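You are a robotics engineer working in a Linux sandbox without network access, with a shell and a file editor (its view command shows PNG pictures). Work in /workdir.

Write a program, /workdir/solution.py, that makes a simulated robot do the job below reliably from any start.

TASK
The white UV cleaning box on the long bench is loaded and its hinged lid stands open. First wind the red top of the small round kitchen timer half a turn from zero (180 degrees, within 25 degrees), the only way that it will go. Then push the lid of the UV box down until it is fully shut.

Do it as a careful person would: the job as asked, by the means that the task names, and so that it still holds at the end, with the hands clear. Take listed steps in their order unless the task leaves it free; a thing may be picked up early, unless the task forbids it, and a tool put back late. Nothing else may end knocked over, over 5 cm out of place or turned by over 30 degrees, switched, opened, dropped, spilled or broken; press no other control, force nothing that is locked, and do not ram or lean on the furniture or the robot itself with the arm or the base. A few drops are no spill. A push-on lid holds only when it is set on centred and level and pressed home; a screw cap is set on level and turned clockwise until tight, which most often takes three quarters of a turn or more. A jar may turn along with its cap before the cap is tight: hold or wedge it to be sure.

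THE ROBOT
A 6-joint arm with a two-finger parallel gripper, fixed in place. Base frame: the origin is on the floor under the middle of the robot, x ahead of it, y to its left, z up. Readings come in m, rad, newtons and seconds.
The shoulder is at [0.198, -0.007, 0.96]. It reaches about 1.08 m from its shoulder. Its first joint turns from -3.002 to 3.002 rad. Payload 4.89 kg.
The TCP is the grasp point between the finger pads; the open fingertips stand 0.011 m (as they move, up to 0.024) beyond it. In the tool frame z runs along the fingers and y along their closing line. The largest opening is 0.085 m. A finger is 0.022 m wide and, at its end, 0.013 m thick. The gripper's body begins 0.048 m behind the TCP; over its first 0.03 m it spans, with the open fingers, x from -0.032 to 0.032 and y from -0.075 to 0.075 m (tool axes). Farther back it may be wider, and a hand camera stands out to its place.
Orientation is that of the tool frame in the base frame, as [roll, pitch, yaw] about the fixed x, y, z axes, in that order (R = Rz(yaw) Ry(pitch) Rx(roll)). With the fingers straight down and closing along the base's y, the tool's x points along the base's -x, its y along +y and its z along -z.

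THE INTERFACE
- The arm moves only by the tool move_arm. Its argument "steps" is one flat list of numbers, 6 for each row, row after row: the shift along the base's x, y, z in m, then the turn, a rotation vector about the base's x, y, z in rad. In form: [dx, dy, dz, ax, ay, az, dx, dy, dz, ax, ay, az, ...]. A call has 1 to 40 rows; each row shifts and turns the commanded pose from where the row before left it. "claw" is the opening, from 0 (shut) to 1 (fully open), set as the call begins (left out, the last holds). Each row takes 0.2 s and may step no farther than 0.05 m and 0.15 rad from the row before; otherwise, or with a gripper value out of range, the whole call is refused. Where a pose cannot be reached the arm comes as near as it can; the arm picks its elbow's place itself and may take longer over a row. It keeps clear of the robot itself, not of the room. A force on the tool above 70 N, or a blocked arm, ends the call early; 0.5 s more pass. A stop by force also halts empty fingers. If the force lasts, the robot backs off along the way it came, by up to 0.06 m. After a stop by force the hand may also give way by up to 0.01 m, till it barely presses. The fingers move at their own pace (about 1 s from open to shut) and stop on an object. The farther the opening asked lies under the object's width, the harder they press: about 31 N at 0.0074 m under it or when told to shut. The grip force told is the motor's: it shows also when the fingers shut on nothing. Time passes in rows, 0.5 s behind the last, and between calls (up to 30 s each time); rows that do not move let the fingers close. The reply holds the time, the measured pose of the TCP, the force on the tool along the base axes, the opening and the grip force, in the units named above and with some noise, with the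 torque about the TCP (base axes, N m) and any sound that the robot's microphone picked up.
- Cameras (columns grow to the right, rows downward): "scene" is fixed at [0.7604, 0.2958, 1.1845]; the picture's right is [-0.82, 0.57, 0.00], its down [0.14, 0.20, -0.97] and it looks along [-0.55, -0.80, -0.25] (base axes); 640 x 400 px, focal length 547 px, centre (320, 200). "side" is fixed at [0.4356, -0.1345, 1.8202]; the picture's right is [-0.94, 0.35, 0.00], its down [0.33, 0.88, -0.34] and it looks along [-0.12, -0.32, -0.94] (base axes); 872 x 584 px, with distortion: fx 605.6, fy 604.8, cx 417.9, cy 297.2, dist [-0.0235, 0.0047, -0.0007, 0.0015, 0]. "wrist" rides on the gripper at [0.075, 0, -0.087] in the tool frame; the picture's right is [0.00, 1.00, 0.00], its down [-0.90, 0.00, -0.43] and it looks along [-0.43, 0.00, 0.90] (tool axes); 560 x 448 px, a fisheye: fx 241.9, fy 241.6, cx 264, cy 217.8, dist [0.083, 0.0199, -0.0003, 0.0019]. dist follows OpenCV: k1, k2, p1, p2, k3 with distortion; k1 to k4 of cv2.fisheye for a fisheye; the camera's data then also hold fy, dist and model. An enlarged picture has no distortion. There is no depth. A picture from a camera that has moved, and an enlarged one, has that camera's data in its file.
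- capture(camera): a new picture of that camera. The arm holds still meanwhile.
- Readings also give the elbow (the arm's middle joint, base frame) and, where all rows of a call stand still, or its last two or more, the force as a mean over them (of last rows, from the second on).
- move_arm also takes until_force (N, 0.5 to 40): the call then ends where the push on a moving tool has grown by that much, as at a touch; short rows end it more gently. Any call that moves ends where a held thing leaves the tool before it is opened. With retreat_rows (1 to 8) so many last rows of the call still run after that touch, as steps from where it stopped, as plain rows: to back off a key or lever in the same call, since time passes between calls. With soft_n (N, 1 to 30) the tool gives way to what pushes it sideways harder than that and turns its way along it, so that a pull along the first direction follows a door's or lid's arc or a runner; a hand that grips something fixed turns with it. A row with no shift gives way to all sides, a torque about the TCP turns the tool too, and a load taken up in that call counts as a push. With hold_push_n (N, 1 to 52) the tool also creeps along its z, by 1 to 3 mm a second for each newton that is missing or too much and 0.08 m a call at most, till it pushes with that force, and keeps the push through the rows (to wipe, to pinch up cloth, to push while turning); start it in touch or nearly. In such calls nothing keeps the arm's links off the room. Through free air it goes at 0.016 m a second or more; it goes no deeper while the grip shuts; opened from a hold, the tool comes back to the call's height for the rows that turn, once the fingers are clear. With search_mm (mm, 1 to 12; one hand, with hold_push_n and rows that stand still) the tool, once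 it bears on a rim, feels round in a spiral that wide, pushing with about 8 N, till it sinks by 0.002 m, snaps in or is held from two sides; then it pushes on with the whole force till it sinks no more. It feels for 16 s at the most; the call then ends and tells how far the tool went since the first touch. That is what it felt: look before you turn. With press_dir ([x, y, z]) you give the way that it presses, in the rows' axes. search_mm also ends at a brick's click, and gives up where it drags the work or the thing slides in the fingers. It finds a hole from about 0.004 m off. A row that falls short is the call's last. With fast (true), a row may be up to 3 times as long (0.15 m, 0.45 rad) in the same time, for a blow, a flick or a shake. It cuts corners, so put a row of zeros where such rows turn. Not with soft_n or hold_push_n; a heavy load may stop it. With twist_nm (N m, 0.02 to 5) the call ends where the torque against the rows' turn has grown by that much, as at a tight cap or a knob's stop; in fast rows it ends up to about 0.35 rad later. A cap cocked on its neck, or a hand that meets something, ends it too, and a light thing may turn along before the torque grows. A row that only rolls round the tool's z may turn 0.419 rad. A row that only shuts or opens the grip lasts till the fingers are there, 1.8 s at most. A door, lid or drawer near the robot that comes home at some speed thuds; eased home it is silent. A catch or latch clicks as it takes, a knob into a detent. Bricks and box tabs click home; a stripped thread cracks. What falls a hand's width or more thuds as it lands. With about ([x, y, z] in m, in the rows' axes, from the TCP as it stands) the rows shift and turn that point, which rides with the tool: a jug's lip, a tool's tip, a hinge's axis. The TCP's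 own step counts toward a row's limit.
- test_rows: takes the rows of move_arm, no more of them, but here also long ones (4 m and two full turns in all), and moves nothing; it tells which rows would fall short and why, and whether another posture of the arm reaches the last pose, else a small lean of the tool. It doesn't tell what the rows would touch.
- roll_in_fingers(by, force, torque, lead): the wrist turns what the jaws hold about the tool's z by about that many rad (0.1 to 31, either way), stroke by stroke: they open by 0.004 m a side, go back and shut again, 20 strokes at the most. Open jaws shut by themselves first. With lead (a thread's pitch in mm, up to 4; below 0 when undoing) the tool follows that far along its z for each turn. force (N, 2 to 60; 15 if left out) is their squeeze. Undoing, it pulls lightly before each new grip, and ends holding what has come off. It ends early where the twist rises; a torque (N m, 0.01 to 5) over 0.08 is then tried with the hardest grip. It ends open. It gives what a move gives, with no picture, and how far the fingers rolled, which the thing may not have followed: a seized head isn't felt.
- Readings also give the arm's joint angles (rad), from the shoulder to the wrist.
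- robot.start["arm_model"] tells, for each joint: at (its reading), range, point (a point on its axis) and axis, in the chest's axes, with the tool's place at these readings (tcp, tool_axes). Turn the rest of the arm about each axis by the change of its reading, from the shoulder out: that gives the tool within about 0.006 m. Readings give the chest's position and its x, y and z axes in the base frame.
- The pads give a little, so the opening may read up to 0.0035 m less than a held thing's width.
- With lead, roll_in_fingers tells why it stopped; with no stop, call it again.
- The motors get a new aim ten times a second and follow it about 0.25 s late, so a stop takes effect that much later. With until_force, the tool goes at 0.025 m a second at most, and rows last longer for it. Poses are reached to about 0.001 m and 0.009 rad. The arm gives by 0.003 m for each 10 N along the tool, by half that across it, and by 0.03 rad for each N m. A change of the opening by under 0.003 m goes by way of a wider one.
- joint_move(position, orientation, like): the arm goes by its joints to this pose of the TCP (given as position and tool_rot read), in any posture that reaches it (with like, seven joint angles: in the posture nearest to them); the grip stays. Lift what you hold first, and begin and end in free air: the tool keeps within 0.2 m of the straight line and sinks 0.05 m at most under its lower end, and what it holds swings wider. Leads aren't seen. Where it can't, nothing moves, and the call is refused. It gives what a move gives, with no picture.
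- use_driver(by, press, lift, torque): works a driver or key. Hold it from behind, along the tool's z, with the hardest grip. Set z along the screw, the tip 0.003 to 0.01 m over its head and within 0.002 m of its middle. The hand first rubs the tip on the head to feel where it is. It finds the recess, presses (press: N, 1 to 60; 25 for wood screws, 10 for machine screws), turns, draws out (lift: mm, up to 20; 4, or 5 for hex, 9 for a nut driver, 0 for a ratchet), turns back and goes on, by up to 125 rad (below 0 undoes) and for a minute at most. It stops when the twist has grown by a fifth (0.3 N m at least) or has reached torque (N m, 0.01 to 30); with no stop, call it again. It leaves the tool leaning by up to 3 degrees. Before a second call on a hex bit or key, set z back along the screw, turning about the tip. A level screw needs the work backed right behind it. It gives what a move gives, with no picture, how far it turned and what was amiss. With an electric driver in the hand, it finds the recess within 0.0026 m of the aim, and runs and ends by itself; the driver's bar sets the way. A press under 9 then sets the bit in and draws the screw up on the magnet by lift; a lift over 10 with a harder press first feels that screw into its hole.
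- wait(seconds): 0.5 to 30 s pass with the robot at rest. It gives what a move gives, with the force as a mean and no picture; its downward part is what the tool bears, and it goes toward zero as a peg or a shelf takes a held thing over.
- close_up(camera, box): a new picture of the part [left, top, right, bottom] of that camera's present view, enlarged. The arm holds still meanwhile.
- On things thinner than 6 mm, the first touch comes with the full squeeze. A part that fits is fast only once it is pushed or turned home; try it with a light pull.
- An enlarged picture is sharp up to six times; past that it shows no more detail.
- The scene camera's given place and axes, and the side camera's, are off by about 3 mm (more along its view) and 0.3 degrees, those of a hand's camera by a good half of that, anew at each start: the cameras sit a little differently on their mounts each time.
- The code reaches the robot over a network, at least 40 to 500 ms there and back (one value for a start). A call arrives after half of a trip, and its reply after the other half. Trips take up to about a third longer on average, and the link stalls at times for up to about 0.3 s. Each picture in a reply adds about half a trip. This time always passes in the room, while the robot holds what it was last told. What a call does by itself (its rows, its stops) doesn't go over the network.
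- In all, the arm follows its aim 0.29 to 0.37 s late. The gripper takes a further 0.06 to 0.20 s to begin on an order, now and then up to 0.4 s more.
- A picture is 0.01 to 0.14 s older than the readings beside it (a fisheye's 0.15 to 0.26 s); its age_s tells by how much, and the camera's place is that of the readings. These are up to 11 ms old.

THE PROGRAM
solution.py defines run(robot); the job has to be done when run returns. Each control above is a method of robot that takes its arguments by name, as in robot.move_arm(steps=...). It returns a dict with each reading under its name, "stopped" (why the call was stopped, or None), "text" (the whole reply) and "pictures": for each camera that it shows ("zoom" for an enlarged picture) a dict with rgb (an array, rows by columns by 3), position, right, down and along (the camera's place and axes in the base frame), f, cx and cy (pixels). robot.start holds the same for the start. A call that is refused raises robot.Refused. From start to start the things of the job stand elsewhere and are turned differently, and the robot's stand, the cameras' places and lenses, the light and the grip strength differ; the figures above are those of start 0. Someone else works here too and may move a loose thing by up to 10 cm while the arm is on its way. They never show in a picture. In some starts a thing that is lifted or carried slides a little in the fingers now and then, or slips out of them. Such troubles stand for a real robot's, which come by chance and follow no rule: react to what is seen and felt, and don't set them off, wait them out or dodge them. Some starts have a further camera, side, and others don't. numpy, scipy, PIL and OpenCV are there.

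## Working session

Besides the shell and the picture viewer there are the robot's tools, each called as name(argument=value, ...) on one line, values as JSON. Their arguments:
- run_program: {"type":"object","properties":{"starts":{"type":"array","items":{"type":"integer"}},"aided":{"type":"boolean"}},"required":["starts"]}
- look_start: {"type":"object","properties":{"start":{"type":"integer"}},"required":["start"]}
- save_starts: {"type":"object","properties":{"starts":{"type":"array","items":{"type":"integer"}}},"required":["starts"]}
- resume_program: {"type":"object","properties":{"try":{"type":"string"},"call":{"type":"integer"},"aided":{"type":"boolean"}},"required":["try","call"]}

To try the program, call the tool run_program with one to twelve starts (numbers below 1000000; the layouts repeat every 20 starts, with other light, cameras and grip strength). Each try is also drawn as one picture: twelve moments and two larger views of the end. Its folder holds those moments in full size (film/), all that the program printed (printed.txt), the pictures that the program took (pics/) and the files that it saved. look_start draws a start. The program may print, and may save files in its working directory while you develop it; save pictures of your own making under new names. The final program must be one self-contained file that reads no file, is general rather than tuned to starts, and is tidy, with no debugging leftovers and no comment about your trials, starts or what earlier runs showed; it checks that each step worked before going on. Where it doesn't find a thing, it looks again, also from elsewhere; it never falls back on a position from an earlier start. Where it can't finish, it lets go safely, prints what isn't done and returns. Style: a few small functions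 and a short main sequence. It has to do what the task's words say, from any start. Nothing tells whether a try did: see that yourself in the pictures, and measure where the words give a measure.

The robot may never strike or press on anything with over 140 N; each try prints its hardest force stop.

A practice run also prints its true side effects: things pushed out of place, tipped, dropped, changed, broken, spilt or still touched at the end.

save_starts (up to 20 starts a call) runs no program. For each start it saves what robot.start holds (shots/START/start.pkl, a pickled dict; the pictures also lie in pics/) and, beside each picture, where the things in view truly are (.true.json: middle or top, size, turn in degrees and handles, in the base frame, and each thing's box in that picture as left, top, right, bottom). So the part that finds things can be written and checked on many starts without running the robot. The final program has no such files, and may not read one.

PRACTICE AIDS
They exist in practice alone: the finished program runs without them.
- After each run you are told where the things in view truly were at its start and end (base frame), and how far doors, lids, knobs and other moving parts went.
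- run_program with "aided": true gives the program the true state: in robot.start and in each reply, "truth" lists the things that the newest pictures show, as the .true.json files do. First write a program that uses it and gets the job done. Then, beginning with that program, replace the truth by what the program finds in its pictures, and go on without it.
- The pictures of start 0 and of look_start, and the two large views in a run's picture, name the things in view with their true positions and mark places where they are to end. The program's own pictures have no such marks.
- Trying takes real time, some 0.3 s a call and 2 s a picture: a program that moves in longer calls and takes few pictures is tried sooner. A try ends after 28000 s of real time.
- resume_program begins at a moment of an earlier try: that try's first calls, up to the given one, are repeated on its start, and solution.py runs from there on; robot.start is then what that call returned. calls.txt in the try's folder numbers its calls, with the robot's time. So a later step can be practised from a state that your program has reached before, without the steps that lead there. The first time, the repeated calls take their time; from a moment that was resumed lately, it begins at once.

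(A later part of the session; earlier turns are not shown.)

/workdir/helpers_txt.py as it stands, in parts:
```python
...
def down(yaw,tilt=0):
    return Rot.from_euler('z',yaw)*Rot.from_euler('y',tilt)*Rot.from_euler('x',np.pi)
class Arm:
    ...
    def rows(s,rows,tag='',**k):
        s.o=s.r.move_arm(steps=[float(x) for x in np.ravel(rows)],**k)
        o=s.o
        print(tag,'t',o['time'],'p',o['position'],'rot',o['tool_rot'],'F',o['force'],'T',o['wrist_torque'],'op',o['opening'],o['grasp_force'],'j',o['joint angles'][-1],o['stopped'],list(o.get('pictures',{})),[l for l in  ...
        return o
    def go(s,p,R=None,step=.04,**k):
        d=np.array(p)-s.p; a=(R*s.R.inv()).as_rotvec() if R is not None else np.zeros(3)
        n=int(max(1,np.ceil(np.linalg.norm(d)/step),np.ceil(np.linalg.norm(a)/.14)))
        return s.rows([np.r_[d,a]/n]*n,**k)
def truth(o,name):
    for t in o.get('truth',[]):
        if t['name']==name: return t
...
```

View /workdir/m1.png

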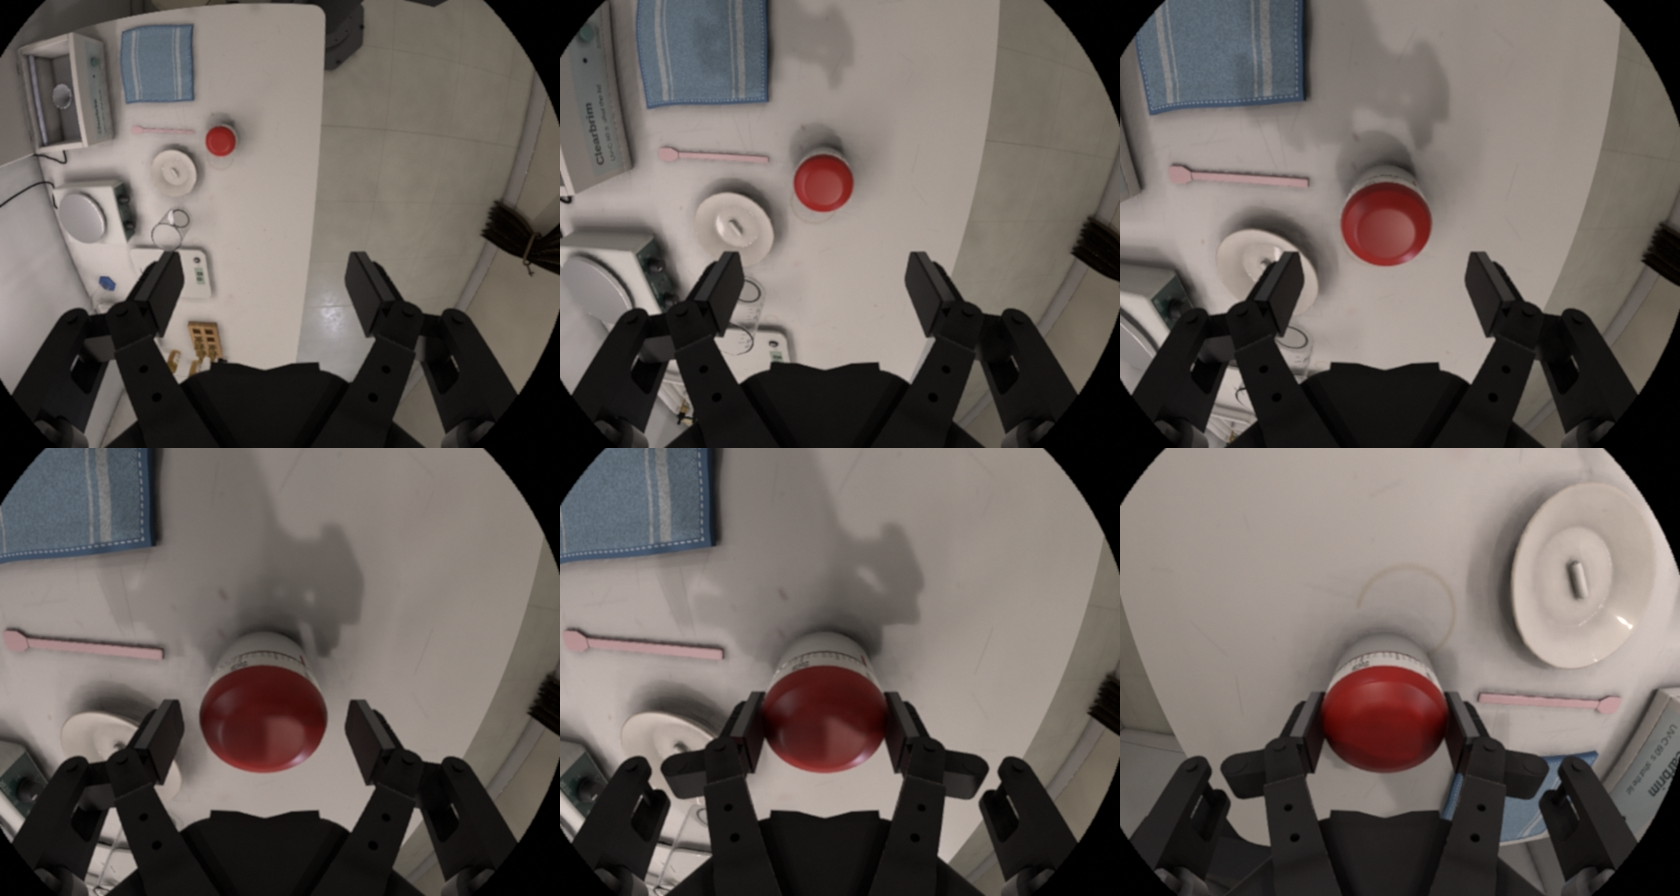

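View /workdir/m2.png

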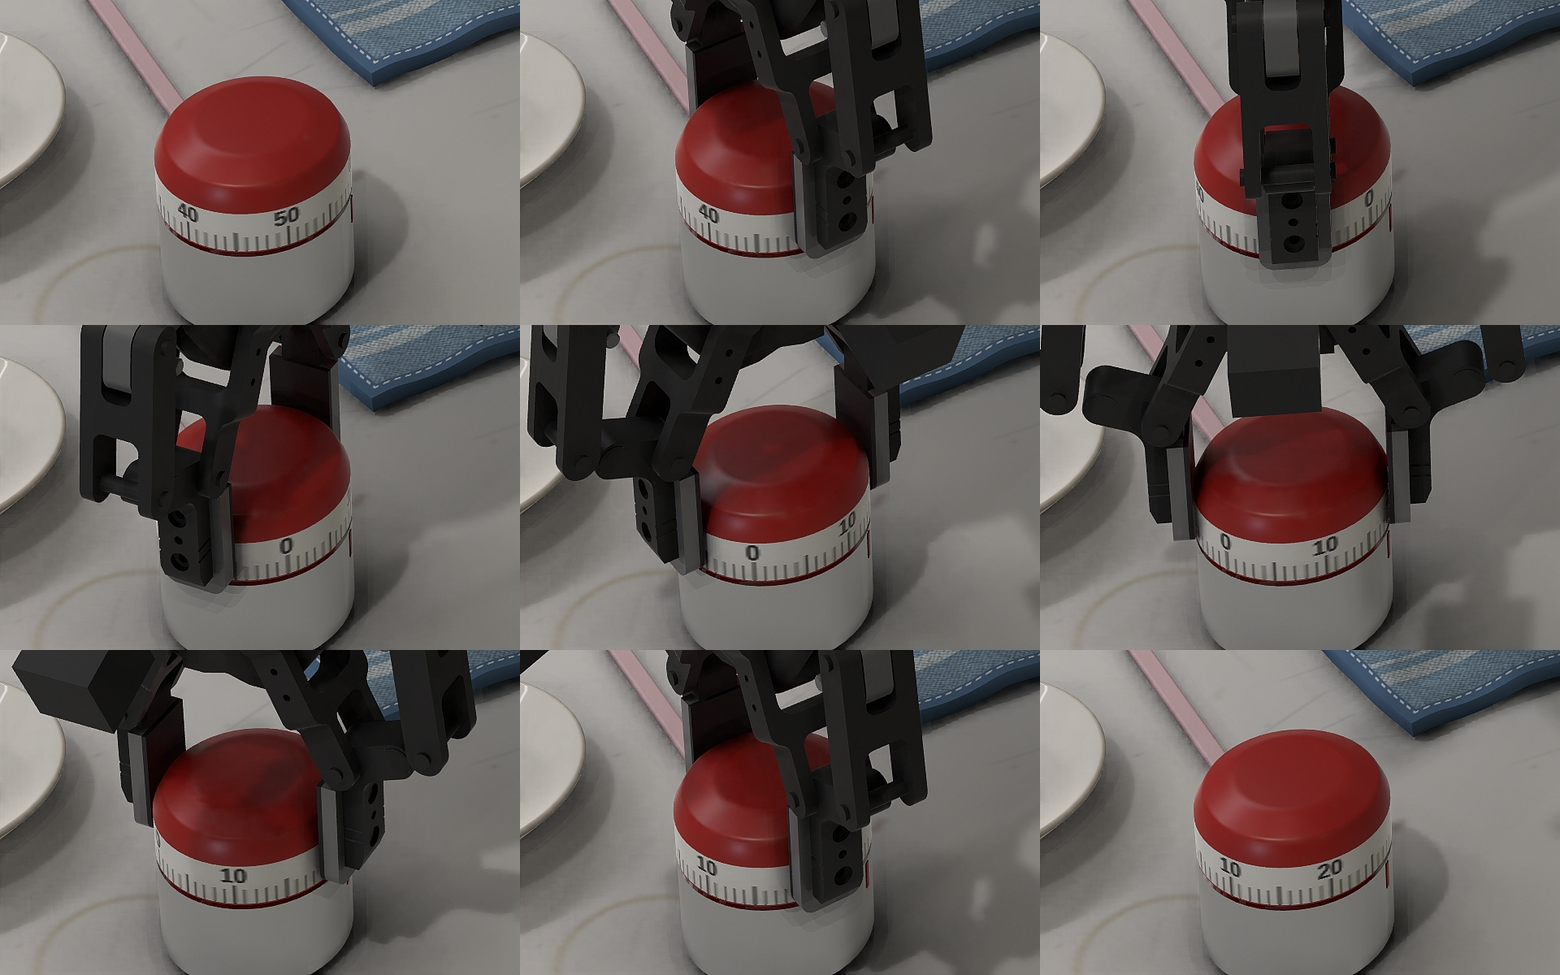

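```bash
cd /workdir && sed -i "s/list(o.get('pictures',{})),//; s/'chest position','chest axes')/'chest position','chest axes',\"joints allow a turn about the tool's z of\")/" helpers_txt.py && cat helpers_txt.py > solution.py; cat >> solution.py <<'E'
def wz(robot,a,X,r):
    R=a.R.as_matrix(); w=robot.start['pictures']['wrist']
    R0=Rot.from_euler('xyz',robot.start['tool_rot']).as_matrix(); M=R@R0.T
    pos=a.p+M@(w['position']-np.array(robot.start['position']))
    d=X-pos; q=np.array([d@(M@w[k]) for k in ('right','down','along')])
    th=np.arctan2(np.hypot(*q[:2]),q[2]); k=w['dist']; td=th*(1+k[0]*th**2+k[1]*th**4)
    u,v=np.array([w['cx'],w['cy']])+w['f']*td*q[:2]/np.hypot(*q[:2])
    o=robot.close_up(camera='wrist',box=[int(u-r),int(v-r*.8),int(u+r),int(v+r*.8)])
    print({k:(v if k!='rgb' else v.shape) for k,v in o['pictures']['zoom'].items()})
def run(robot):
    a=Arm(robot)
    c=np.array(truth(robot.start,'dial')['centre'])
    lid=truth(robot.start,'UV box lid')
    R=down(np.pi)
    a.go(c+[0,0,.15],R,tag='above')
    c=np.array(truth(robot.capture(camera='wrist'),'dial')['centre'])
    j=a.o['joint angles'][-1]
    yaw=np.pi+j+1.6
    a.go(c+[0,0,.06],down(yaw),tag='above')
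    wz(robot,a,c-[0,0,.01],65)
    a.go(c+[0,0,.009],tag='at',step=.02,until_force=5)
    a.rows([[0]*6]*6,claw=0,tag='grip')
    wz(robot,a,c-[0,0,.01],80)
    a.rows([[0]*6]*5,hold_push_n=10,tag='press')
    a.rows([[0,0,0,0,0,-np.pi/24]]*24,hold_push_n=10,tag='turn')
    o=robot.capture(camera='scene')
    print(truth(o,'dial'),truth(o,'kitchen timer'))
    a.rows([[0]*6]*6,claw=1,tag='open')
    a.go(c+[0,0,.25],tag='above')
    u=np.array(lid['axis']); u/=np.linalg.norm(u); z=np.array([0,0,1.]); n=np.cross(z,u); h=np.array(lid['pivot'])
    b=np.radians(40)
    R=down(np.arctan2(n[1],n[0]),b)
    t=R.apply([0,0,1]); print('t',t,'n',n)
    def tip(th,r=.13,m=.012): 
        return h+u*.075+r*(np.cos(th)*n+np.sin(th)*z)+m*(-np.sin(th)*n+np.cos(th)*z)-.024*t
    a.go(h+n*.30+z*.2,R,tag='look',claw=1)
    robot.capture(camera='wrist')
    a.go(tip(np.radians(88))-.08*t,R,tag='pre',claw=0)
    a.go(tip(np.radians(88)),R,tag='in',until_force=4)
    robot.capture(camera='scene')
    for th in [75,60,45,30,20,12,6]:
        a.go(tip(np.radians(th)),R,tag='arc%d'%th,step=.01)
        print('   lid',truth(robot.capture(camera='scene'),'UV box lid')['now'])
    a.go(a.p-[0,0,.03],tag='down',step=.002,until_force=8)
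    print('   lid',truth(robot.capture(camera='scene'),'UV box lid')['now'])
    a.rows([[0]*6]*3,tag='still')
    a.go(a.p-t*.1,tag='back')
    print('   lid',truth(robot.capture(camera='scene'),'UV box lid')['now'])
E
```

```text
(no output)
```

run_program(starts=[8], aided=true)

```text
start 8: the program ran to its end; ended at 48 s after 36 calls; force stops 0; side effects: none; picture: runs/004_start8/film.png
truly, at the start (base frame, m): dial middle [0.489, -0.338, 0.803], turned to 0.0 degrees (shut 0.0, open 355.0); UV box lid middle [0.365, -0.73, 0.937], turned to 70.0 degrees (shut 0.0, open 100.0); kitchen timer middle [0.489, -0.338, 0.772], turned -130.0 degrees
truly, at the end (base frame, m): dial middle [0.488, -0.339, 0.803], turned to 175.3 degrees (shut 0.0, open 355.0); UV box lid middle [0.365, -0.674, 0.867], turned to -0.0 degrees (shut 0.0, open 100.0); small funnel middle [0.365, -0.675, 0.8], turned 180.0 degrees; UV box start button middle [0.305, -0.596, 0.804], slid to -0.0 (shut 0.0, open 0.003); pink mixing spatula middle [0.465, -0.478, 0.757], turned -96.0 degrees; UV box middle [0.365, -0.675, 0.807], turned -180.0 degrees; blue wiping cloth middle [0.322, -0.478, 0.758]; white stir bar middle [0.56, -0.455, 0.767], turned -150.0 degrees; trinket dish middle [0.56, -0.455, 0.767], turned 180.0 degrees; stir knob middle [0.615, -0.586, 0.788], turned to 0.0 degrees (shut 0.0, open 180.0); kitchen timer middle [0.488, -0.339, 0.772], turned -132.0 degrees; heat knob middle [0.685, -0.586, 0.788], turned to 0.0 degrees (shut 0.0, open 180.0); lab beaker middle [0.685, -0.465, 0.802], turned -180.0 degrees; warming stirrer middle [0.65, -0.69, 0.793], turned -180.0 degrees; UV box plug middle [0.49, -0.856, 1.045], turned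 -180.0 degrees; UV box cord middle [0.487, -0.823, 0.836]
truly, parts that move: dial turns from 0 (shut) to 355 (open) degrees: 0 at the start, 0 to 178.3 on the way, 175.3 at the end; UV box lid turns from 0 (shut) to 100 (open) degrees: 70 at the start, -0 to 70 on the way, -0 at the end; stir knob turns from 0 (shut) to 180 (open) degrees: 0 at the start, 0 to 0 on the way, 0 at the end; UV box start button slides from 0 (shut) to 3 (open) mm: -0 at the start, -0 to -0 on the way, -0 at the end; heat knob turns from 0 (shut) to 180 (open) degrees: 0 at the start, 0 to 0 on the way, 0 at the end; kitchen scale tare button slides from 0 (shut) to 2 (open) mm: -0 at the start, -0 to -0 on the way, -0 at the end
rot [-3.14, 0.002, 0.684] F [-0.2, 0.9, 0.1] T [-0.01, -0.02, 0.02] op 0.0854 0.2 j 1.543 None ['mean force: [0.13, -0.17, 0.1]']
above t 22.4 p [0.4884, -0.3376, 1.0487] rot [3.141, 0.002, 0.684] F [0.3, -0.1, -0.6] T [-0.04, 0.02, -0.01] op 0.0854 0.0 j 1.543 None []
t [-0.     -0.6428 -0.766 ] n [0. 1. 0.]
look t 24.8 p [0.3652, -0.4514, 1.063] rot [3.14, 0.694, 1.566] F [0.5, -0.1, 0.9] T [0.02, -0.01, 0.03] op 0.0854 0.0 j 0.386 None []
pre t 27.1 p [0.4388, -0.6939, 1.0697] rot [-3.136, 0.698, 1.572] F [-0.4, 0.4, 0.6] T [0.02, -0.01, 0.02] op 0.0 20.5 j 0.321 None []
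in t 31.0 p [0.4419, -0.7452, 1.0128] rot [-3.138, 0.7, 1.572] F [0.0, 0.2, -0.3] T [-0.02, 0.01, -0.02] op 0.0 20.5 j 0.298 None []
arc75 t 32.8 p [0.4397, -0.7129, 1.0093] rot [3.138, 0.696, 1.576] F [0.2, -0.2, -0.5] T [0.0, 0.02, 0.0] op 0.0 20.8 j 0.305 None []
   lid 18.2
arc60 t 34.5 p [0.439, -0.6816, 0.9987] rot [3.138, 0.697, 1.567] F [-0.1, -0.5, 0.3] T [0.0, -0.03, 0.0] op 0.0 20.4 j 0.328 None ['heard: thud']
   lid -0.0
arc45 t 36.3 p [0.4407, -0.6537, 0.9804] rot [-3.14, 0.703, 1.572] F [0.1, 1.2, -1.1] T [-0.03, -0.04, -0.01] op 0.0 20.4 j 0.342 None []
   lid -0.0
arc30 t 38.1 p [0.44, -0.6299, 0.9556] rot [3.138, 0.696, 1.567] F [0.5, 0.3, -0.3] T [-0.02, -0.03, 0.0] op 0.0 20.2 j 0.36 None []
   lid -0.0
arc20 t 39.6 p [0.4401, -0.6187, 0.9366] rot [-3.138, 0.702, 1.572] F [-0.1, -0.4, -0.8] T [0.02, 0.02, 0.0] op 0.0 20.5 j 0.363 None []
   lid -0.0
arc12 t 41.0 p [0.44, -0.6122, 0.9176] rot [3.136, 0.694, 1.568] F [-0.3, 0.3, 0.0] T [0.01, 0.0, -0.01] op 0.0 20.3 j 0.37 None []
   lid -0.0
arc6 t 42.3 p [0.4402, -0.6087, 0.9071] rot [-3.14, 0.702, 1.572] F [0.5, 0.0, -0.4] T [-0.03, -0.01, 0.0] op 0.0 20.4 j 0.37 None []
   lid -0.0
down t 44.9 p [0.44, -0.6085, 0.8982] rot [-3.138, 0.702, 1.572] F [-0.4, -0.7, 1.5] T [0.0, -0.02, 0.02] op 0.0 16.2 j 0.37 stopped in row 9: the force on the tool changed by as much as was asked; the commanded pose now lies on the row's line, as far along as the tool got ["stopped in row 9: the force on the tool changed by as much as was asked; the commanded pose now lies on the row's line, as far along as the tool got"]
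   lid -0.0
still t 46.5 p [0.4398, -0.6082, 0.8982] rot [-3.14, 0.702, 1.572] F [0.0, -1.1, 0.1] T [0.0, 0.0, 0.02] op 0.0 20.9 j 0.37 None ['mean force: [-0.1, -0.15, 0.18]']
back t 47.9 p [0.4389, -0.5428, 0.9733] rot [-3.14, 0.704, 1.572] F [0.7, 0.1, -0.7] T [0.0, 0.0, 0.0] op 0.0 20.6 j 0.417 None []
   lid -0.0
```

```bash
cd /workdir && head -12 runs/004_start8/printed.txt | cut -c1-330; ls runs/004_start8/pics/*.png | xargs -n1 basename | tr '\n' ' '; cat runs/004_start8/calls.txt | tr '\n' ';'
```

```text
above t 2.2 p [0.4885, -0.3382, 0.9533] rot [3.14, 0.0, 3.141] F [-0.1, 0.1, 0.2] T [0.01, -0.02, 0.0] op 0.0853 0.2 j -0.916 None []
above t 4.1 p [0.4888, -0.3382, 0.8627] rot [3.14, 0.002, -2.461] F [-0.4, 0.0, 0.7] T [-0.03, 0.0, 0.0] op 0.0853 0.2 j -1.599 None []
{'position': array([ 0.4307, -0.3864,  0.9503]), 'right': array([-0.6293,  0.7771,  0.0011]), 'down': array([0.7007, 0.5668, 0.4333]), 'along': array([ 0.3362,  0.2734, -0.9012]), 'f': 1011.7, 'cx': 279.8, 'cy': 283.2, 'age_s': 0.204, 'rgb': (560, 560, 3)}
at t 7.1 p [0.4884, -0.3381, 0.8126] rot [3.141, 0.002, -2.461] F [1.0, 0.6, 0.4] T [0.01, 0.02, -0.01] op 0.0853 0.1 j -1.597 None []
grip t 9.7 p [0.4884, -0.3381, 0.8128] rot [-3.14, 0.002, -2.461] F [0.0, -0.3, -0.4] T [-0.02, -0.01, -0.02] op 0.0614 25.5 j -1.597 None ['mean force: [-0.04, 0.05, 0.22]']
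{'position': array([ 0.43  , -0.3856,  0.9003]), 'right': array([-0.6286,  0.7777, -0.0018]), 'down': array([0.7006, 0.5673, 0.4329]), 'along': array([ 0.3377,  0.2708, -0.9015]), 'f': 785.5, 'cx': 279.8, 'cy': 137.0, 'age_s': 0.196, 'rgb': (560, 560, 3)}
press t 11.7 p [0.4884, -0.3381, 0.8128] rot [-3.14, 0.002, -2.461] F [-1.9, 2.6, 10.7] T [0.05, 0.04, -0.03] op 0.0614 25.2 j -1.597 None ['mean force: [-1.38, 2.03, 9.55]']
turn t 17.2 p [0.4888, -0.3382, 0.8128] rot [-3.14, 0.002, 0.686] F [1.0, 0.2, 11.8] T [0.12, 0.11, 0.02] op 0.0614 25.4 j 1.541 None []
{'name': 'dial', 'centre': [0.489, -0.339, 0.803], 'moves': 'turns', 'axis': [0.0, 0.0, -1.0], 'pivot': [0.489, -0.339, 0.794], 'now': 178.3, 'shut_open': [0.0, 355.0]} {'name': 'kitchen timer', 'centre': [0.489, -0.339, 0.772], 'size': [0.062, 0.062, 0.034], 'yaw': -132.0, 'tilt': 0, 'foot_top_z': [0.755, 0.79]}
open t 20.2 p [0.4888, -0.3382, 0.8128] rot [-3.14, 0.002, 0.684] F [-0.2, 0.9, 0.1] T [-0.01, -0.02, 0.02] op 0.0854 0.2 j 1.543 None ['mean force: [0.13, -0.17, 0.1]']
above t 22.4 p [0.4884, -0.3376, 1.0487] rot [3.141, 0.002, 0.684] F [0.3, -0.1, -0.6] T [-0.04, 0.02, -0.01] op 0.0854 0.0 j 1.543 None []
t [-0.     -0.6428 -0.766 ] n [0. 1. 0.]
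000_scene.png 000_side.png 000_wrist.png 002_wrist.png 004_zoom.png 008_zoom.png 012_scene.png 017_wrist.png 021_scene.png 023_scene.png 025_scene.png 027_scene.png 029_scene.png 031_scene.png 033_scene.png 035_scene.png 037_scene.png 040_scene.png 1 2.2 s move_arm;2 2.3 s capture;3 4.1 s move_arm;4 4.2 s close_up;5 7.1 s move_arm;6 9.7 s move_arm;7 9.8 s close_up;8 11.7 s move_arm;9 17.2 s move_arm;10 17.4 s capture;11 20.2 s move_arm;12 22.4 s move_arm;13 24.8 s move_arm;14 24.9 s capture;15 27.1 s move_arm;16 31.0 s move_arm;17 31.1 s capture;18 32.8 s move_arm;19 32.9 s capture;20 34.5 s move_arm;21 34.7 s capture;22 36.3 s move_arm;23 36.4 s capture;24 38.1 s move_arm;25 38.2 s capture;26 39.6 s move_arm;27 39.7 s capture;28 41.0 s move_arm;29 41.1 s capture;30 42.3 s move_arm;31 42.5 s capture;32 44.9 s move_arm;33 45.0 s capture;34 46.5 s move_arm;35 47.9 s move_arm;36 48.0 s capture;
```

View /workdir/runs/004_start8/film.png

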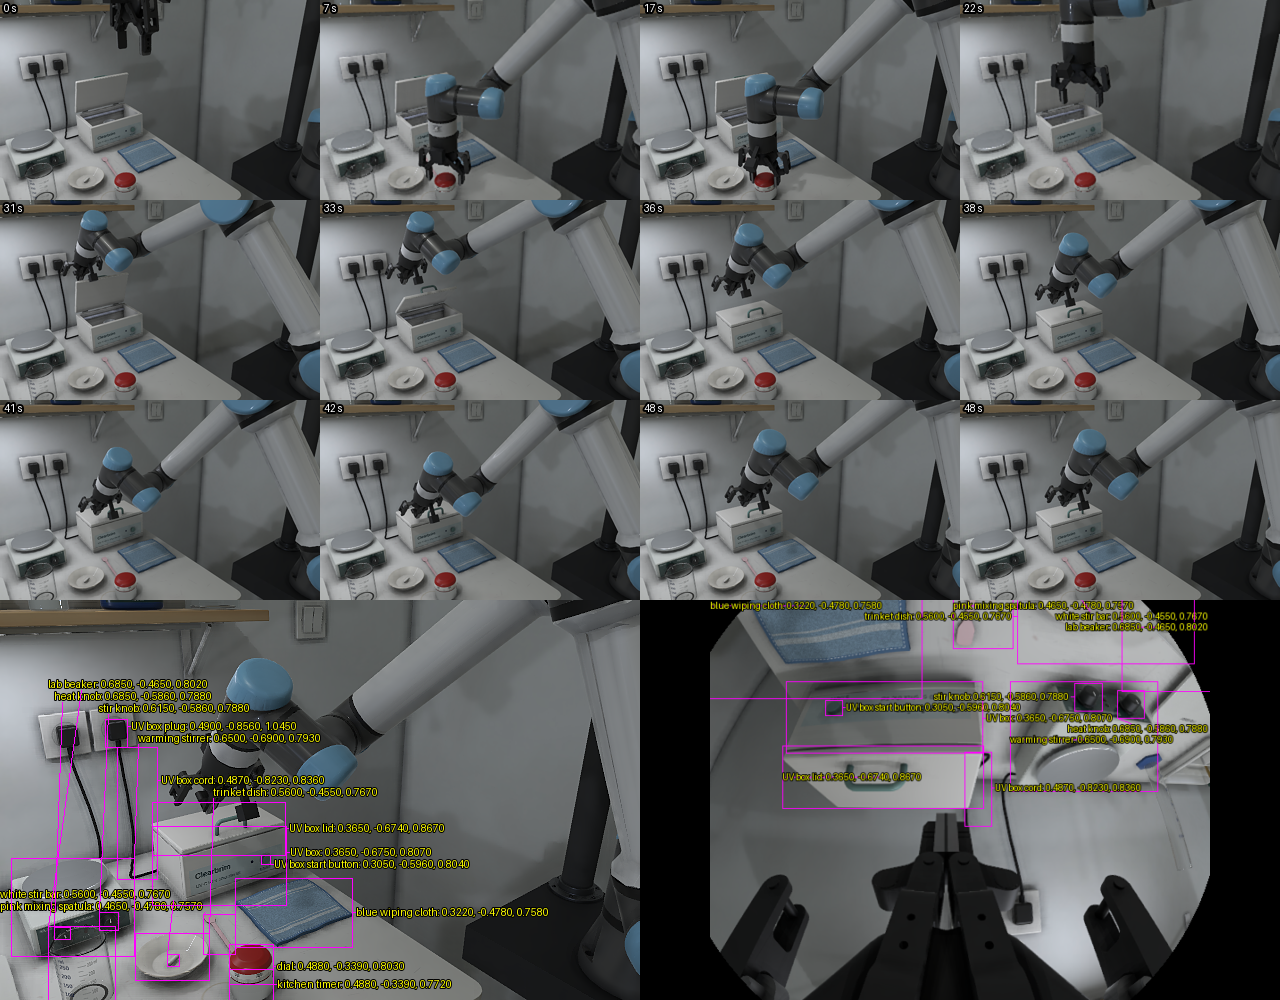

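```bash
cd /workdir && cat > ov.py <<'E'
import json,numpy as np,cv2
from PIL import Image
def load(f):
    p=json.load(open(f+'.json')); p={k:(np.array(v) if isinstance(v,list) else v) for k,v in p.items()}
    p['rgb']=np.array(Image.open(f+'.png').convert('RGB')); return p
def project(p,X):
    q=(np.asarray(X,float)-p['position'])@np.array([p['right'],p['down'],p['along']]).T
    x,y=q[...,0]/q[...,2],q[...,1]/q[...,2]; r2=x*x+y*y
    k=p.get('dist')
    if p.get('model')=='fisheye':
        th=np.arctan2(np.hypot(q[...,0],q[...,1]),q[...,2]); t2=th*th
        s=th*(1+t2*(k[0]+t2*(k[1]+t2*(k[2]+t2*k[3]))))/np.hypot(q[...,0],q[...,1]); x,y=q[...,0]*s,q[...,1]*s
    elif k is not None:
        s=1+r2*(k[0]+r2*(k[1]+r2*k[4])); x,y=x*s+2*k[2]*x*y+k[3]*(r2+2*x*x),y*s+k[2]*(r2+2*y*y)+2*k[3]*x*y
    return np.stack([p['cx']+p['f']*x,p['cy']+p.get('fy',p['f'])*y],-1)
def ray(p,u,v):
    d=p['along']+p['right']*(u-p['cx'])/p['f']+p['down']*(v-p['cy'])/p['f']; return d/np.linalg.norm(d)
E
python3 - <<'E'
from ov import *
import itertools
out=[]
for f,s in [('runs/002_start1/pics/001_zoom',2.2),('runs/002_start1/pics/003_zoom',1.5)]:
    p=load(f); im=cv2.resize(p['rgb'],None,fx=s,fy=s,interpolation=cv2.INTER_CUBIC)
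    def line(a,b,c=(255,0,0)):
        for t in np.linspace(0,1,14):
            q=(project(p,np.array(a)*(1-t)+np.array(b)*t)+.5)*s-.5
            cv2.circle(im,tuple(int(round(x)) for x in q),1,c,-1)
    def cub(f,c):
        for a in itertools.product([0,1],repeat=3):
            for k in range(3):
                if a[k]==0: b=list(a); b[k]=1; line(f(*a),f(*b),c)
    cub(lambda i,j,k:[.255+.22*i,-.75+.15*j,.755+.105*k],(255,0,0))
    th=np.radians(70); d=np.array([0,np.cos(th),np.sin(th)]); m=np.array([0,-np.sin(th),np.cos(th)]); h=np.array([.365,-.752,.862])
    cub(lambda i,j,k:h+[-.11+.22*i,0,0]+d*(.003+.15*j)+m*(-.001+.012*k),(0,255,0))
    line(h+d*.1325+m*.0365+[-.035,0,0],h+d*.1325+m*.0365+[.035,0,0],(255,255,0))
    out.append(im)
a=out[0][80:860,330:930]; b=out[1][120:870,340:1000]
M=np.zeros((780,1260,3),np.uint8); M[:780,:600]=a; M[:750,600:]=b
Image.fromarray(M).save('m1.png')
# shelf front edge from the side view, taken at the shelf's top height
p=load('runs/002_start1/pics/003_zoom')
for uv in [(0,228),(385,0)]:
    r=ray(p,*uv); print(p['position']+r*(1.27-p['position'][2])/r[2])
for uv in [(0,252),(402,0)]:
    r=ray(p,*uv); print(p['position']+r*(1.245-p['position'][2])/r[2])
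E
```

```text
[ 0.55625511 -0.67707624  1.27      ]
[ 0.35753613 -0.67175209  1.27      ]
[ 0.56450337 -0.68322891  1.245     ]
[ 0.34488384 -0.68318418  1.245     ]
```

View /workdir/m1.png

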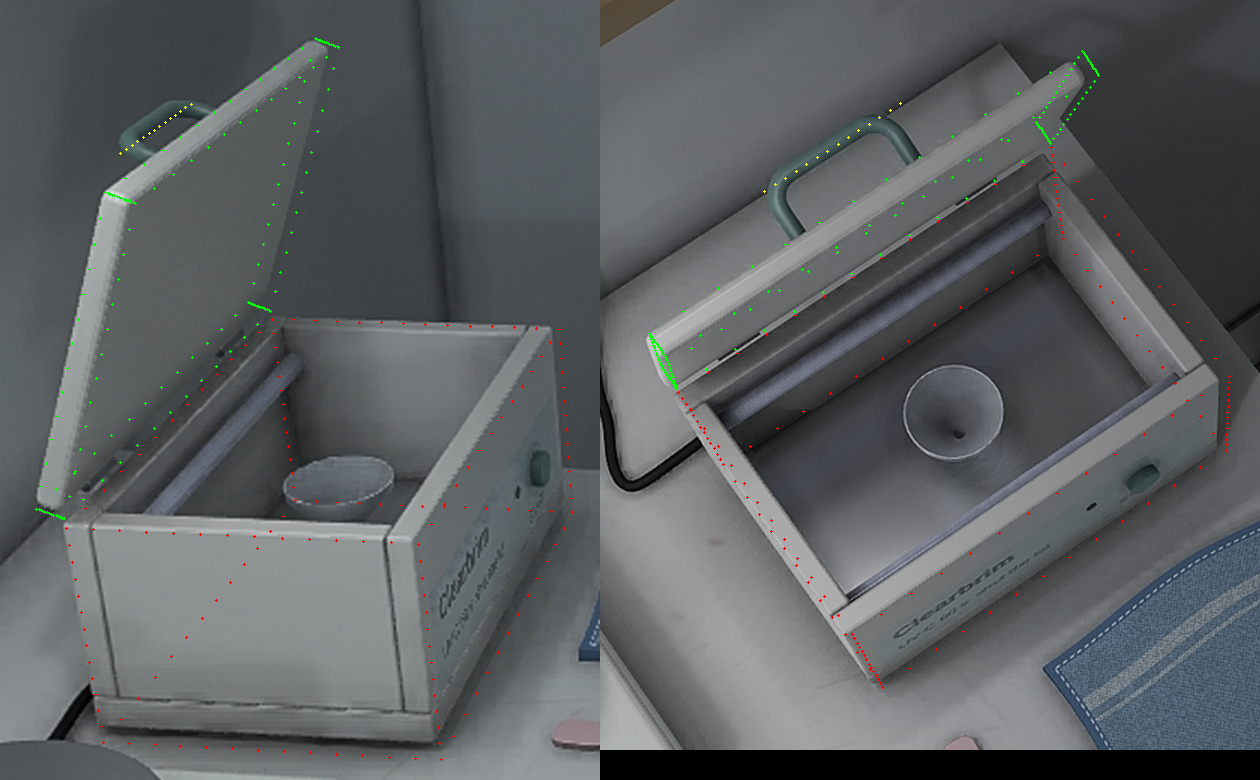

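```bash
cd /workdir && python3 - <<'E'
from ov import *
R='runs/004_start8/pics/'
c=np.array([.489,-.338])
rows=[]
for f in [R+'004_zoom',R+'008_zoom','runs/003_start8/pics/001_zoom']:
    p=load(f)
    az=np.radians(np.arange(0,360,.25)); z=np.arange(.825,.755,-.0004)
    X=np.stack(np.broadcast_arrays(c[0]+.031*np.cos(az)[None],c[1]+.031*np.sin(az)[None],z[:,None]),-1)
    q=project(p,X).astype(np.float32)
    s=cv2.remap(p['rgb'],q[...,0],q[...,1],cv2.INTER_LINEAR)
    v=p['position'][:2]-X[0,:,:2]; vis=(v[:,0]*np.cos(az)+v[:,1]*np.sin(az))>0
    s[:,~vis]//=4
    for k in range(7): s[int((.825-(.76+.01*k))/.0004),::6]=(0,255,0)
    rows.append(s)
top=np.hstack([cv2.resize(load(R+n)['rgb'],(480,480)) for n in ['004_zoom','008_zoom','017_wrist']])
Image.fromarray(np.vstack([top]+rows)).save('m1.png')
E
```

```text
(no output)
```

View /workdir/m1.png

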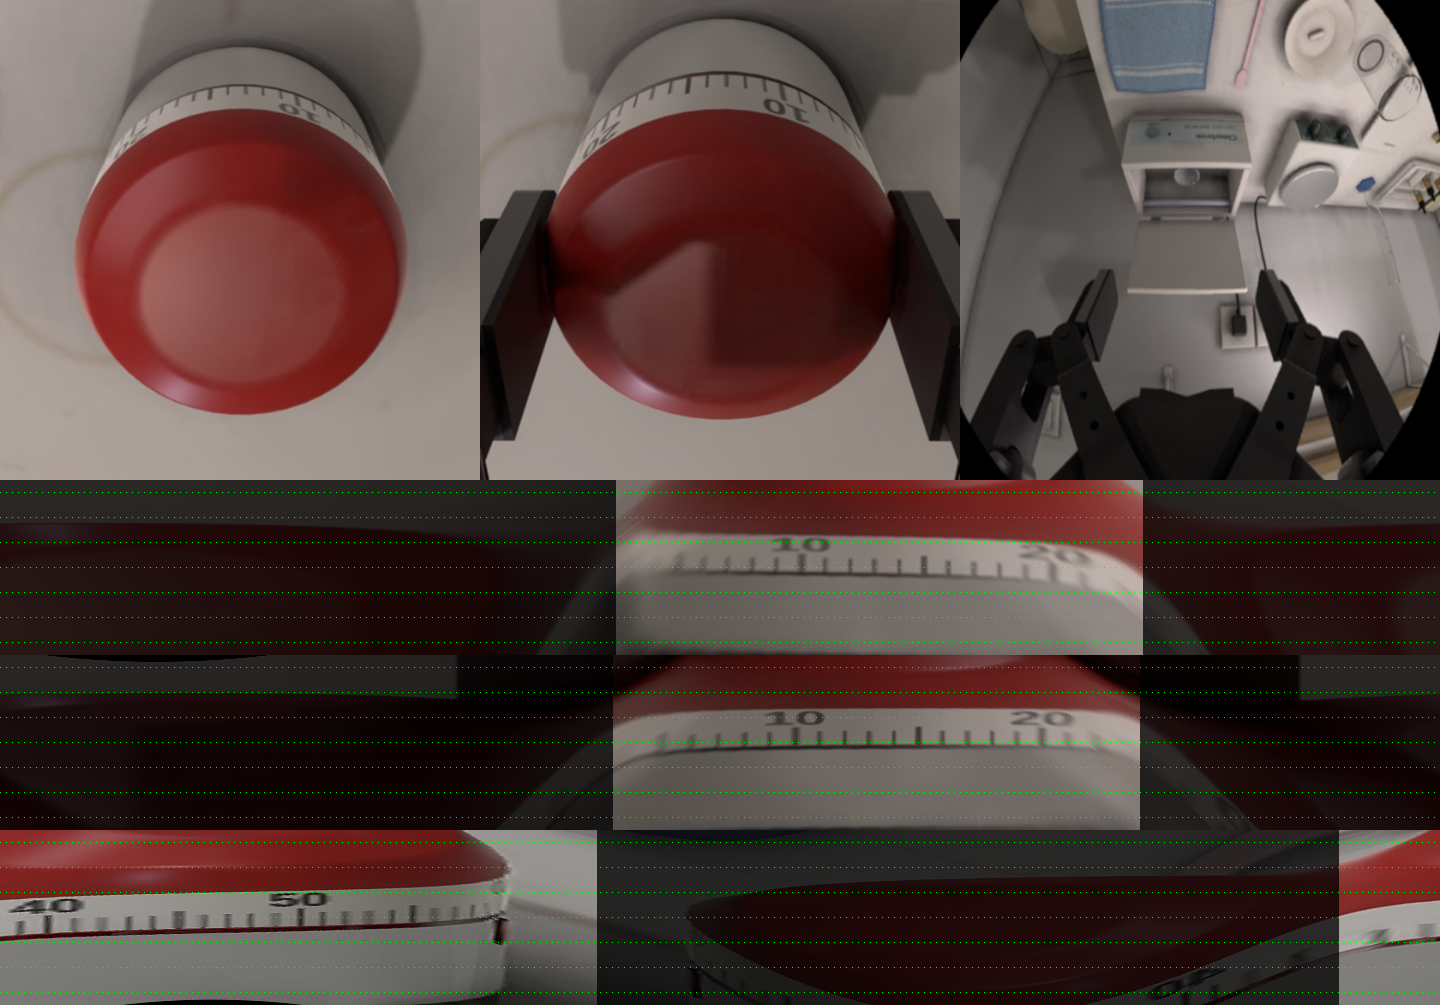

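```bash
cd /workdir && cat helpers_txt.py > solution.py; cat >> solution.py <<'E'
import json
def wz(robot,a,X,r):
    R=a.R.as_matrix(); w=robot.start['pictures']['wrist']
    R0=Rot.from_euler('xyz',robot.start['tool_rot']).as_matrix(); M=R@R0.T
    pos=a.p+M@(w['position']-np.array(robot.start['position']))
    d=X-pos; q=np.array([d@(M@w[k]) for k in ('right','down','along')])
    th=np.arctan2(np.hypot(*q[:2]),q[2]); k=w['dist']; td=th*(1+k[0]*th**2+k[1]*th**4)
    u,v=np.array([w['cx'],w['cy']])+w['f']*td*q[:2]/np.hypot(*q[:2])
    return robot.close_up(camera='wrist',box=[int(u-r),int(v-r),int(u+r),int(v+r)])
def roll(a,j,**k):
    d=j-a.o['joint angles'][-1]; n=int(np.ceil(abs(d)/.3))+1
    a.rows([[0,0,0,0,0,-d/n]]*n,**k)
def run(robot):
    a=Arm(robot); log={}
    c=np.array(truth(robot.start,'dial')['centre'])
    lid=truth(robot.start,'UV box lid')
    a.go(c+[0,0,.18],tag='above')
    o=robot.capture(camera='wrist'); c=np.array(truth(o,'dial')['centre']); log['c0']=list(c)
    roll(a,-1.6,tag='roll')
    a.go(c+[0,0,.065],tag='above')
    o=wz(robot,a,c-[0,0,.01],65); c=np.array(truth(o,'dial')['centre']); log['c1']=list(c)
    a.go(c+[0,0,.012],tag='at',step=.02,until_force=5)
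    a.rows([[0]*6]*2,claw=0,tag='grip')
    a.rows([[0]*6]*4,hold_push_n=12,tag='press')
    a.rows([[0,0,0,0,0,-np.radians(185)/24]]*24,hold_push_n=12,tag='turn')
    a.rows([[0]*6]*2,claw=1,tag='open')
    a.go(c+[0,0,.065],tag='above')
    log['round']=[]
    for j in np.linspace(1,-1,5)*np.radians(144):
        roll(a,j,tag='roll')
        o=wz(robot,a,c-[0,0,.01],65); log['round'].append([truth(o,'dial'),truth(o,'kitchen timer')])
    roll(a,0,tag='roll')
    a.go(c+[0,0,.25],tag='above')
    u=np.array(lid['axis']); u/=np.linalg.norm(u); z=np.array([0,0,1.]); n=np.cross(z,u); h=np.array(lid['pivot'])
    log['lid']=lid
    Rl=down(np.arctan2(n[1],n[0]),np.radians(25))
    a.go(h+n*.25+z*.2,Rl,tag='look',claw=1)
    robot.capture(camera='wrist')
    b=np.radians(45); t=-(np.sin(b)*n+np.cos(b)*z); yu=-np.cos(b)*n+np.sin(b)*z
    sg=1 if a.o['joint angles'][-1]<0 else -1
    y=yu*sg; R=Rot.from_matrix(np.c_[np.cross(y,t),y,t])
    w=.055
    def pad(th,s): 
        th=np.radians(th)
        return h+u*.075+.153*(np.cos(th)*n+np.sin(th)*z)+yu*w/2+(s-.020)*t
    a.go(pad(62.5,.028)-.08*t,R,tag='pre',claw=w/.085)
    a.go(pad(62.5,.028),R,tag='in',until_force=4)
    print('   lid',truth(robot.capture(camera='scene'),'UV box lid')['now'])
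    for lo,hi in [(62.5,45),(45,20),(20,9)]:
        P=[a.p]+[pad(th,np.interp(th,[9,62.5],[.014,.028])) for th in np.linspace(lo,hi,9)[1:]]
        a.rows(np.c_[np.diff(P,axis=0),np.zeros((8,3))],tag='arc',until_force=8)
        print('   lid',truth(robot.capture(camera='scene'),'UV box lid')['now'])
    a.go(a.p+n*.025,tag='out',step=.002)
    print('   lid',truth(robot.capture(camera='scene'),'UV box lid')['now'])
    top=h+u*.075+n*.135+z*.011
    at=top+yu*(w/2+.013)-.020*t
    a.go(a.p+z*.05,tag='up')
    a.go(at+z*.02,tag='over')
    a.go(at-z*.015,tag='down',step=.002,until_force=6); print(a.p-at)
    a.go(h+n*.25+z*.2,tag='back',claw=1)
    a.go(h+n*.25+z*.2,Rl,tag='look')
    print('   lid',truth(robot.capture(camera='wrist'),'UV box lid')['now'])
    json.dump(log,open('log.json','w'))
E
```

```text
(no output)
```

run_program(starts=[9], aided=true)

```text
start 9: the program ran to its end; ended at 66 s after 42 calls; force stops 0; side effects: none; picture: runs/005_start9/film.png
truly, at the start (base frame, m): dial middle [0.367, 0.033, 0.803], turned to 0.0 degrees (shut 0.0, open 355.0); UV box lid middle [0.774, -0.329, 0.937], turned to 70.0 degrees (shut 0.0, open 100.0); kitchen timer middle [0.367, 0.033, 0.772], turned 32.0 degrees
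truly, at the end (base frame, m): dial middle [0.368, 0.033, 0.803], turned to 179.6 degrees (shut 0.0, open 355.0); UV box lid middle [0.735, -0.289, 0.867], turned to -0.0 degrees (shut 0.0, open 100.0); UV box start button middle [0.638, -0.277, 0.804], slid to -0.0 (shut 0.0, open 0.003); small funnel middle [0.735, -0.29, 0.8], turned -135.0 degrees; blue wiping cloth middle [0.566, -0.181, 0.758]; UV box middle [0.735, -0.29, 0.807], turned -135.0 degrees; pink mixing spatula middle [0.667, -0.08, 0.757], turned -51.0 degrees; cotton bud box middle [0.753, -0.392, 1.283], turned -135.0 degrees; cotton bud box lid middle [0.753, -0.392, 1.298], turned -135.0 degrees; white stir bar middle [0.718, 0.004, 0.767], turned -105.0 degrees; trinket dish middle [0.718, 0.004, 0.767], turned -135.0 degrees; UV box plug middle [0.952, -0.329, 1.045], turned -135.0 degrees; stir knob middle [0.849, -0.05, 0.788], turned to 0.0 degrees (shut 0.0, open 180.0); warming stirrer plug middle [1.016, -0.266, 1.045], turned -135.0 degrees; spray bottle middle [0.863, -0.283, 1.405], turned -135.0 degrees; UV box cord middle [0.927, -0.308, 0.836]
truly, parts that move: dial turns from 0 (shut) to 355 (open) degrees: 0 at the start, 0 to 184.6 on the way, 179.6 at the end; UV box lid turns from 0 (shut) to 100 (open) degrees: 70 at the start, -0 to 70 on the way, -0 at the end; UV box start button slides from 0 (shut) to 3 (open) mm: -0 at the start, -0 to -0 on the way, -0 at the end; stir knob turns from 0 (shut) to 180 (open) degrees: 0 at the start, 0 to 0 on the way, 0 at the end; heat knob turns from 0 (shut) to 180 (open) degrees: 0 at the start, 0 to 0 on the way, 0 at the end
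 op 0.0855 0.0 j -1.253 None []
roll t 29.3 p [0.3665, 0.0335, 0.8642] rot [-3.141, 0.0, -0.962] F [-0.5, -0.6, 0.8] T [0.03, 0.03, 0.02] op 0.0855 0.1 j -2.519 None []
roll t 32.3 p [0.3665, 0.0335, 0.8644] rot [-3.137, 0.0, 2.796] F [0.0, 0.2, 0.2] T [0.01, -0.01, 0.01] op 0.0855 0.1 j 0.009 None []
above t 33.9 p [0.3663, 0.0329, 1.0523] rot [-3.141, 0.002, 2.798] F [-0.7, 0.5, 0.0] T [0.02, 0.02, -0.02] op 0.0855 0.1 j 0.002 None []
look t 36.2 p [0.6133, -0.1669, 1.0635] rot [3.138, 0.431, 2.356] F [0.9, -0.4, 0.7] T [0.03, 0.0, 0.0] op 0.0855 0.1 j 0.286 None []
pre t 39.4 p [0.7716, -0.2183, 1.0683] rot [-2.354, 0.0, -2.353] F [0.2, 0.2, -0.1] T [-0.02, 0.0, 0.03] op 0.0549 0.0 j -1.286 None []
in t 43.3 p [0.81, -0.2614, 1.0127] rot [-2.353, 0.003, -2.355] F [-0.4, 0.3, -0.3] T [-0.02, 0.03, 0.01] op 0.0549 0.0 j -1.314 None []
   lid 70.0
arc t 46.1 p [0.783, -0.228, 0.9842] rot [-2.353, 0.003, -2.355] F [-0.4, 1.2, -0.2] T [-0.01, 0.04, 0.02] op 0.0549 0.9 j -1.29 None []
   lid 44.3
arc t 49.4 p [0.7518, -0.2013, 0.9362] rot [-2.353, 0.003, -2.355] F [-0.9, 0.5, -0.8] T [-0.04, 0.0, 0.01] op 0.0549 0.2 j -1.272 None []
   lid 19.8
arc t 51.8 p [0.7479, -0.1945, 0.9094] rot [-2.353, 0.003, -2.355] F [-1.5, -0.3, -0.5] T [-0.01, 0.0, -0.01] op 0.0549 0.7 j -1.267 None []
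   lid 9.0
out t 55.2 p [0.7303, -0.1767, 0.9106] rot [-2.353, 0.003, -2.355] F [-0.1, 0.1, -0.1] T [0.01, -0.01, 0.01] op 0.0549 0.0 j -1.251 None ['heard: thud']
   lid -0.0
up t 56.5 p [0.7289, -0.1767, 0.9599] rot [-2.353, 0.003, -2.355] F [-0.7, 0.3, -0.1] T [0.02, -0.02, -0.02] op 0.0549 0.1 j -1.251 None []
over t 57.6 p [0.7599, -0.205, 0.9366] rot [-2.354, 0.004, -2.355] F [0.9, -0.5, 0.6] T [0.02, 0.01, 0.02] op 0.0549 0.2 j -1.272 None []
down t 61.2 p [0.7574, -0.205, 0.9122] rot [-2.354, 0.002, -2.355] F [0.0, -0.1, 0.1] T [0.01, 0.01, 0.02] op 0.0549 0.1 j -1.274 stopped in row 15: the force on the tool changed by as much as was asked; the commanded pose now lies on the row's line, as far along as the tool got ["stopped in row 15: the force on the tool changed by as much as was asked; the commanded pose now lies on the row's line, as far along as the tool got"]
[-0.0004  0.0008 -0.0036]
back t 63.1 p [0.6124, -0.1689, 1.0616] rot [-2.353, 0.004, -2.354] F [0.7, 0.2, -0.2] T [0.01, -0.01, 0.0] op 0.0851 0.0 j -1.311 None []
look t 66.1 p [0.6146, -0.1667, 1.062] rot [3.138, 0.431, 2.351] F [-0.1, 1.1, -0.3] T [0.0, 0.02, 0.0] op 0.0854 0.1 j 0.293 None []
   lid -0.0
```

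save_starts(starts=[20,21,22,23,24,25,26,27,28,29,30,31,32,33,34,35,36,37,38,39])

```text
shots/20: start.pkl, pics/000_scene.true.json, pics/000_wrist.true.json, pics/000_side.true.json
shots/21: start.pkl, pics/000_scene.true.json, pics/000_wrist.true.json, pics/000_side.true.json
shots/22: start.pkl, pics/000_scene.true.json, pics/000_wrist.true.json, pics/000_side.true.json
shots/23: start.pkl, pics/000_scene.true.json, pics/000_wrist.true.json, pics/000_side.true.json
shots/24: start.pkl, pics/000_scene.true.json, pics/000_wrist.true.json, pics/000_side.true.json
shots/25: start.pkl, pics/000_scene.true.json, pics/000_wrist.true.json, pics/000_side.true.json
shots/26: start.pkl, pics/000_scene.true.json, pics/000_wrist.true.json, pics/000_side.true.json
shots/27: start.pkl, pics/000_scene.true.json, pics/000_wrist.true.json, pics/000_side.true.json
shots/28: start.pkl, pics/000_scene.true.json, pics/000_wrist.true.json, pics/000_side.true.json
shots/29: start.pkl, pics/000_scene.true.json, pics/000_wrist.true.json, pics/000_side.true.json
shots/30: start.pkl, pics/000_scene.true.json, pics/000_wrist.true.json, pics/000_side.true.json
shots/31: start.pkl, pics/000_scene.true.json, pics/000_wrist.true.json, pics/000_side.true.json
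shots/32: start.pkl, pics/000_scene.true.json, pics/000_wrist.true.json, pics/000_side.true.json
shots/33: start.pkl, pics/000_scene.true.json, pics/000_wrist.true.json, pics/000_side.true.json
shots/34: start.pkl, pics/000_scene.true.json, pics/000_wrist.true.json, pics/000_side.true.json
shots/35: start.pkl, pics/000_scene.true.json, pics/000_wrist.true.json, pics/000_side.true.json
shots/36: start.pkl, pics/000_scene.true.json, pics/000_wrist.true.json, pics/000_side.true.json
shots/37: start.pkl, pics/000_scene.true.json, pics/000_wrist.true.json, pics/000_side.true.json
shots/38: start.pkl, pics/000_scene.true.json, pics/000_wrist.true.json, pics/000_side.true.json
shots/39: start.pkl, pics/000_scene.true.json, pics/000_wrist.true.json, pics/000_side.true.json
```

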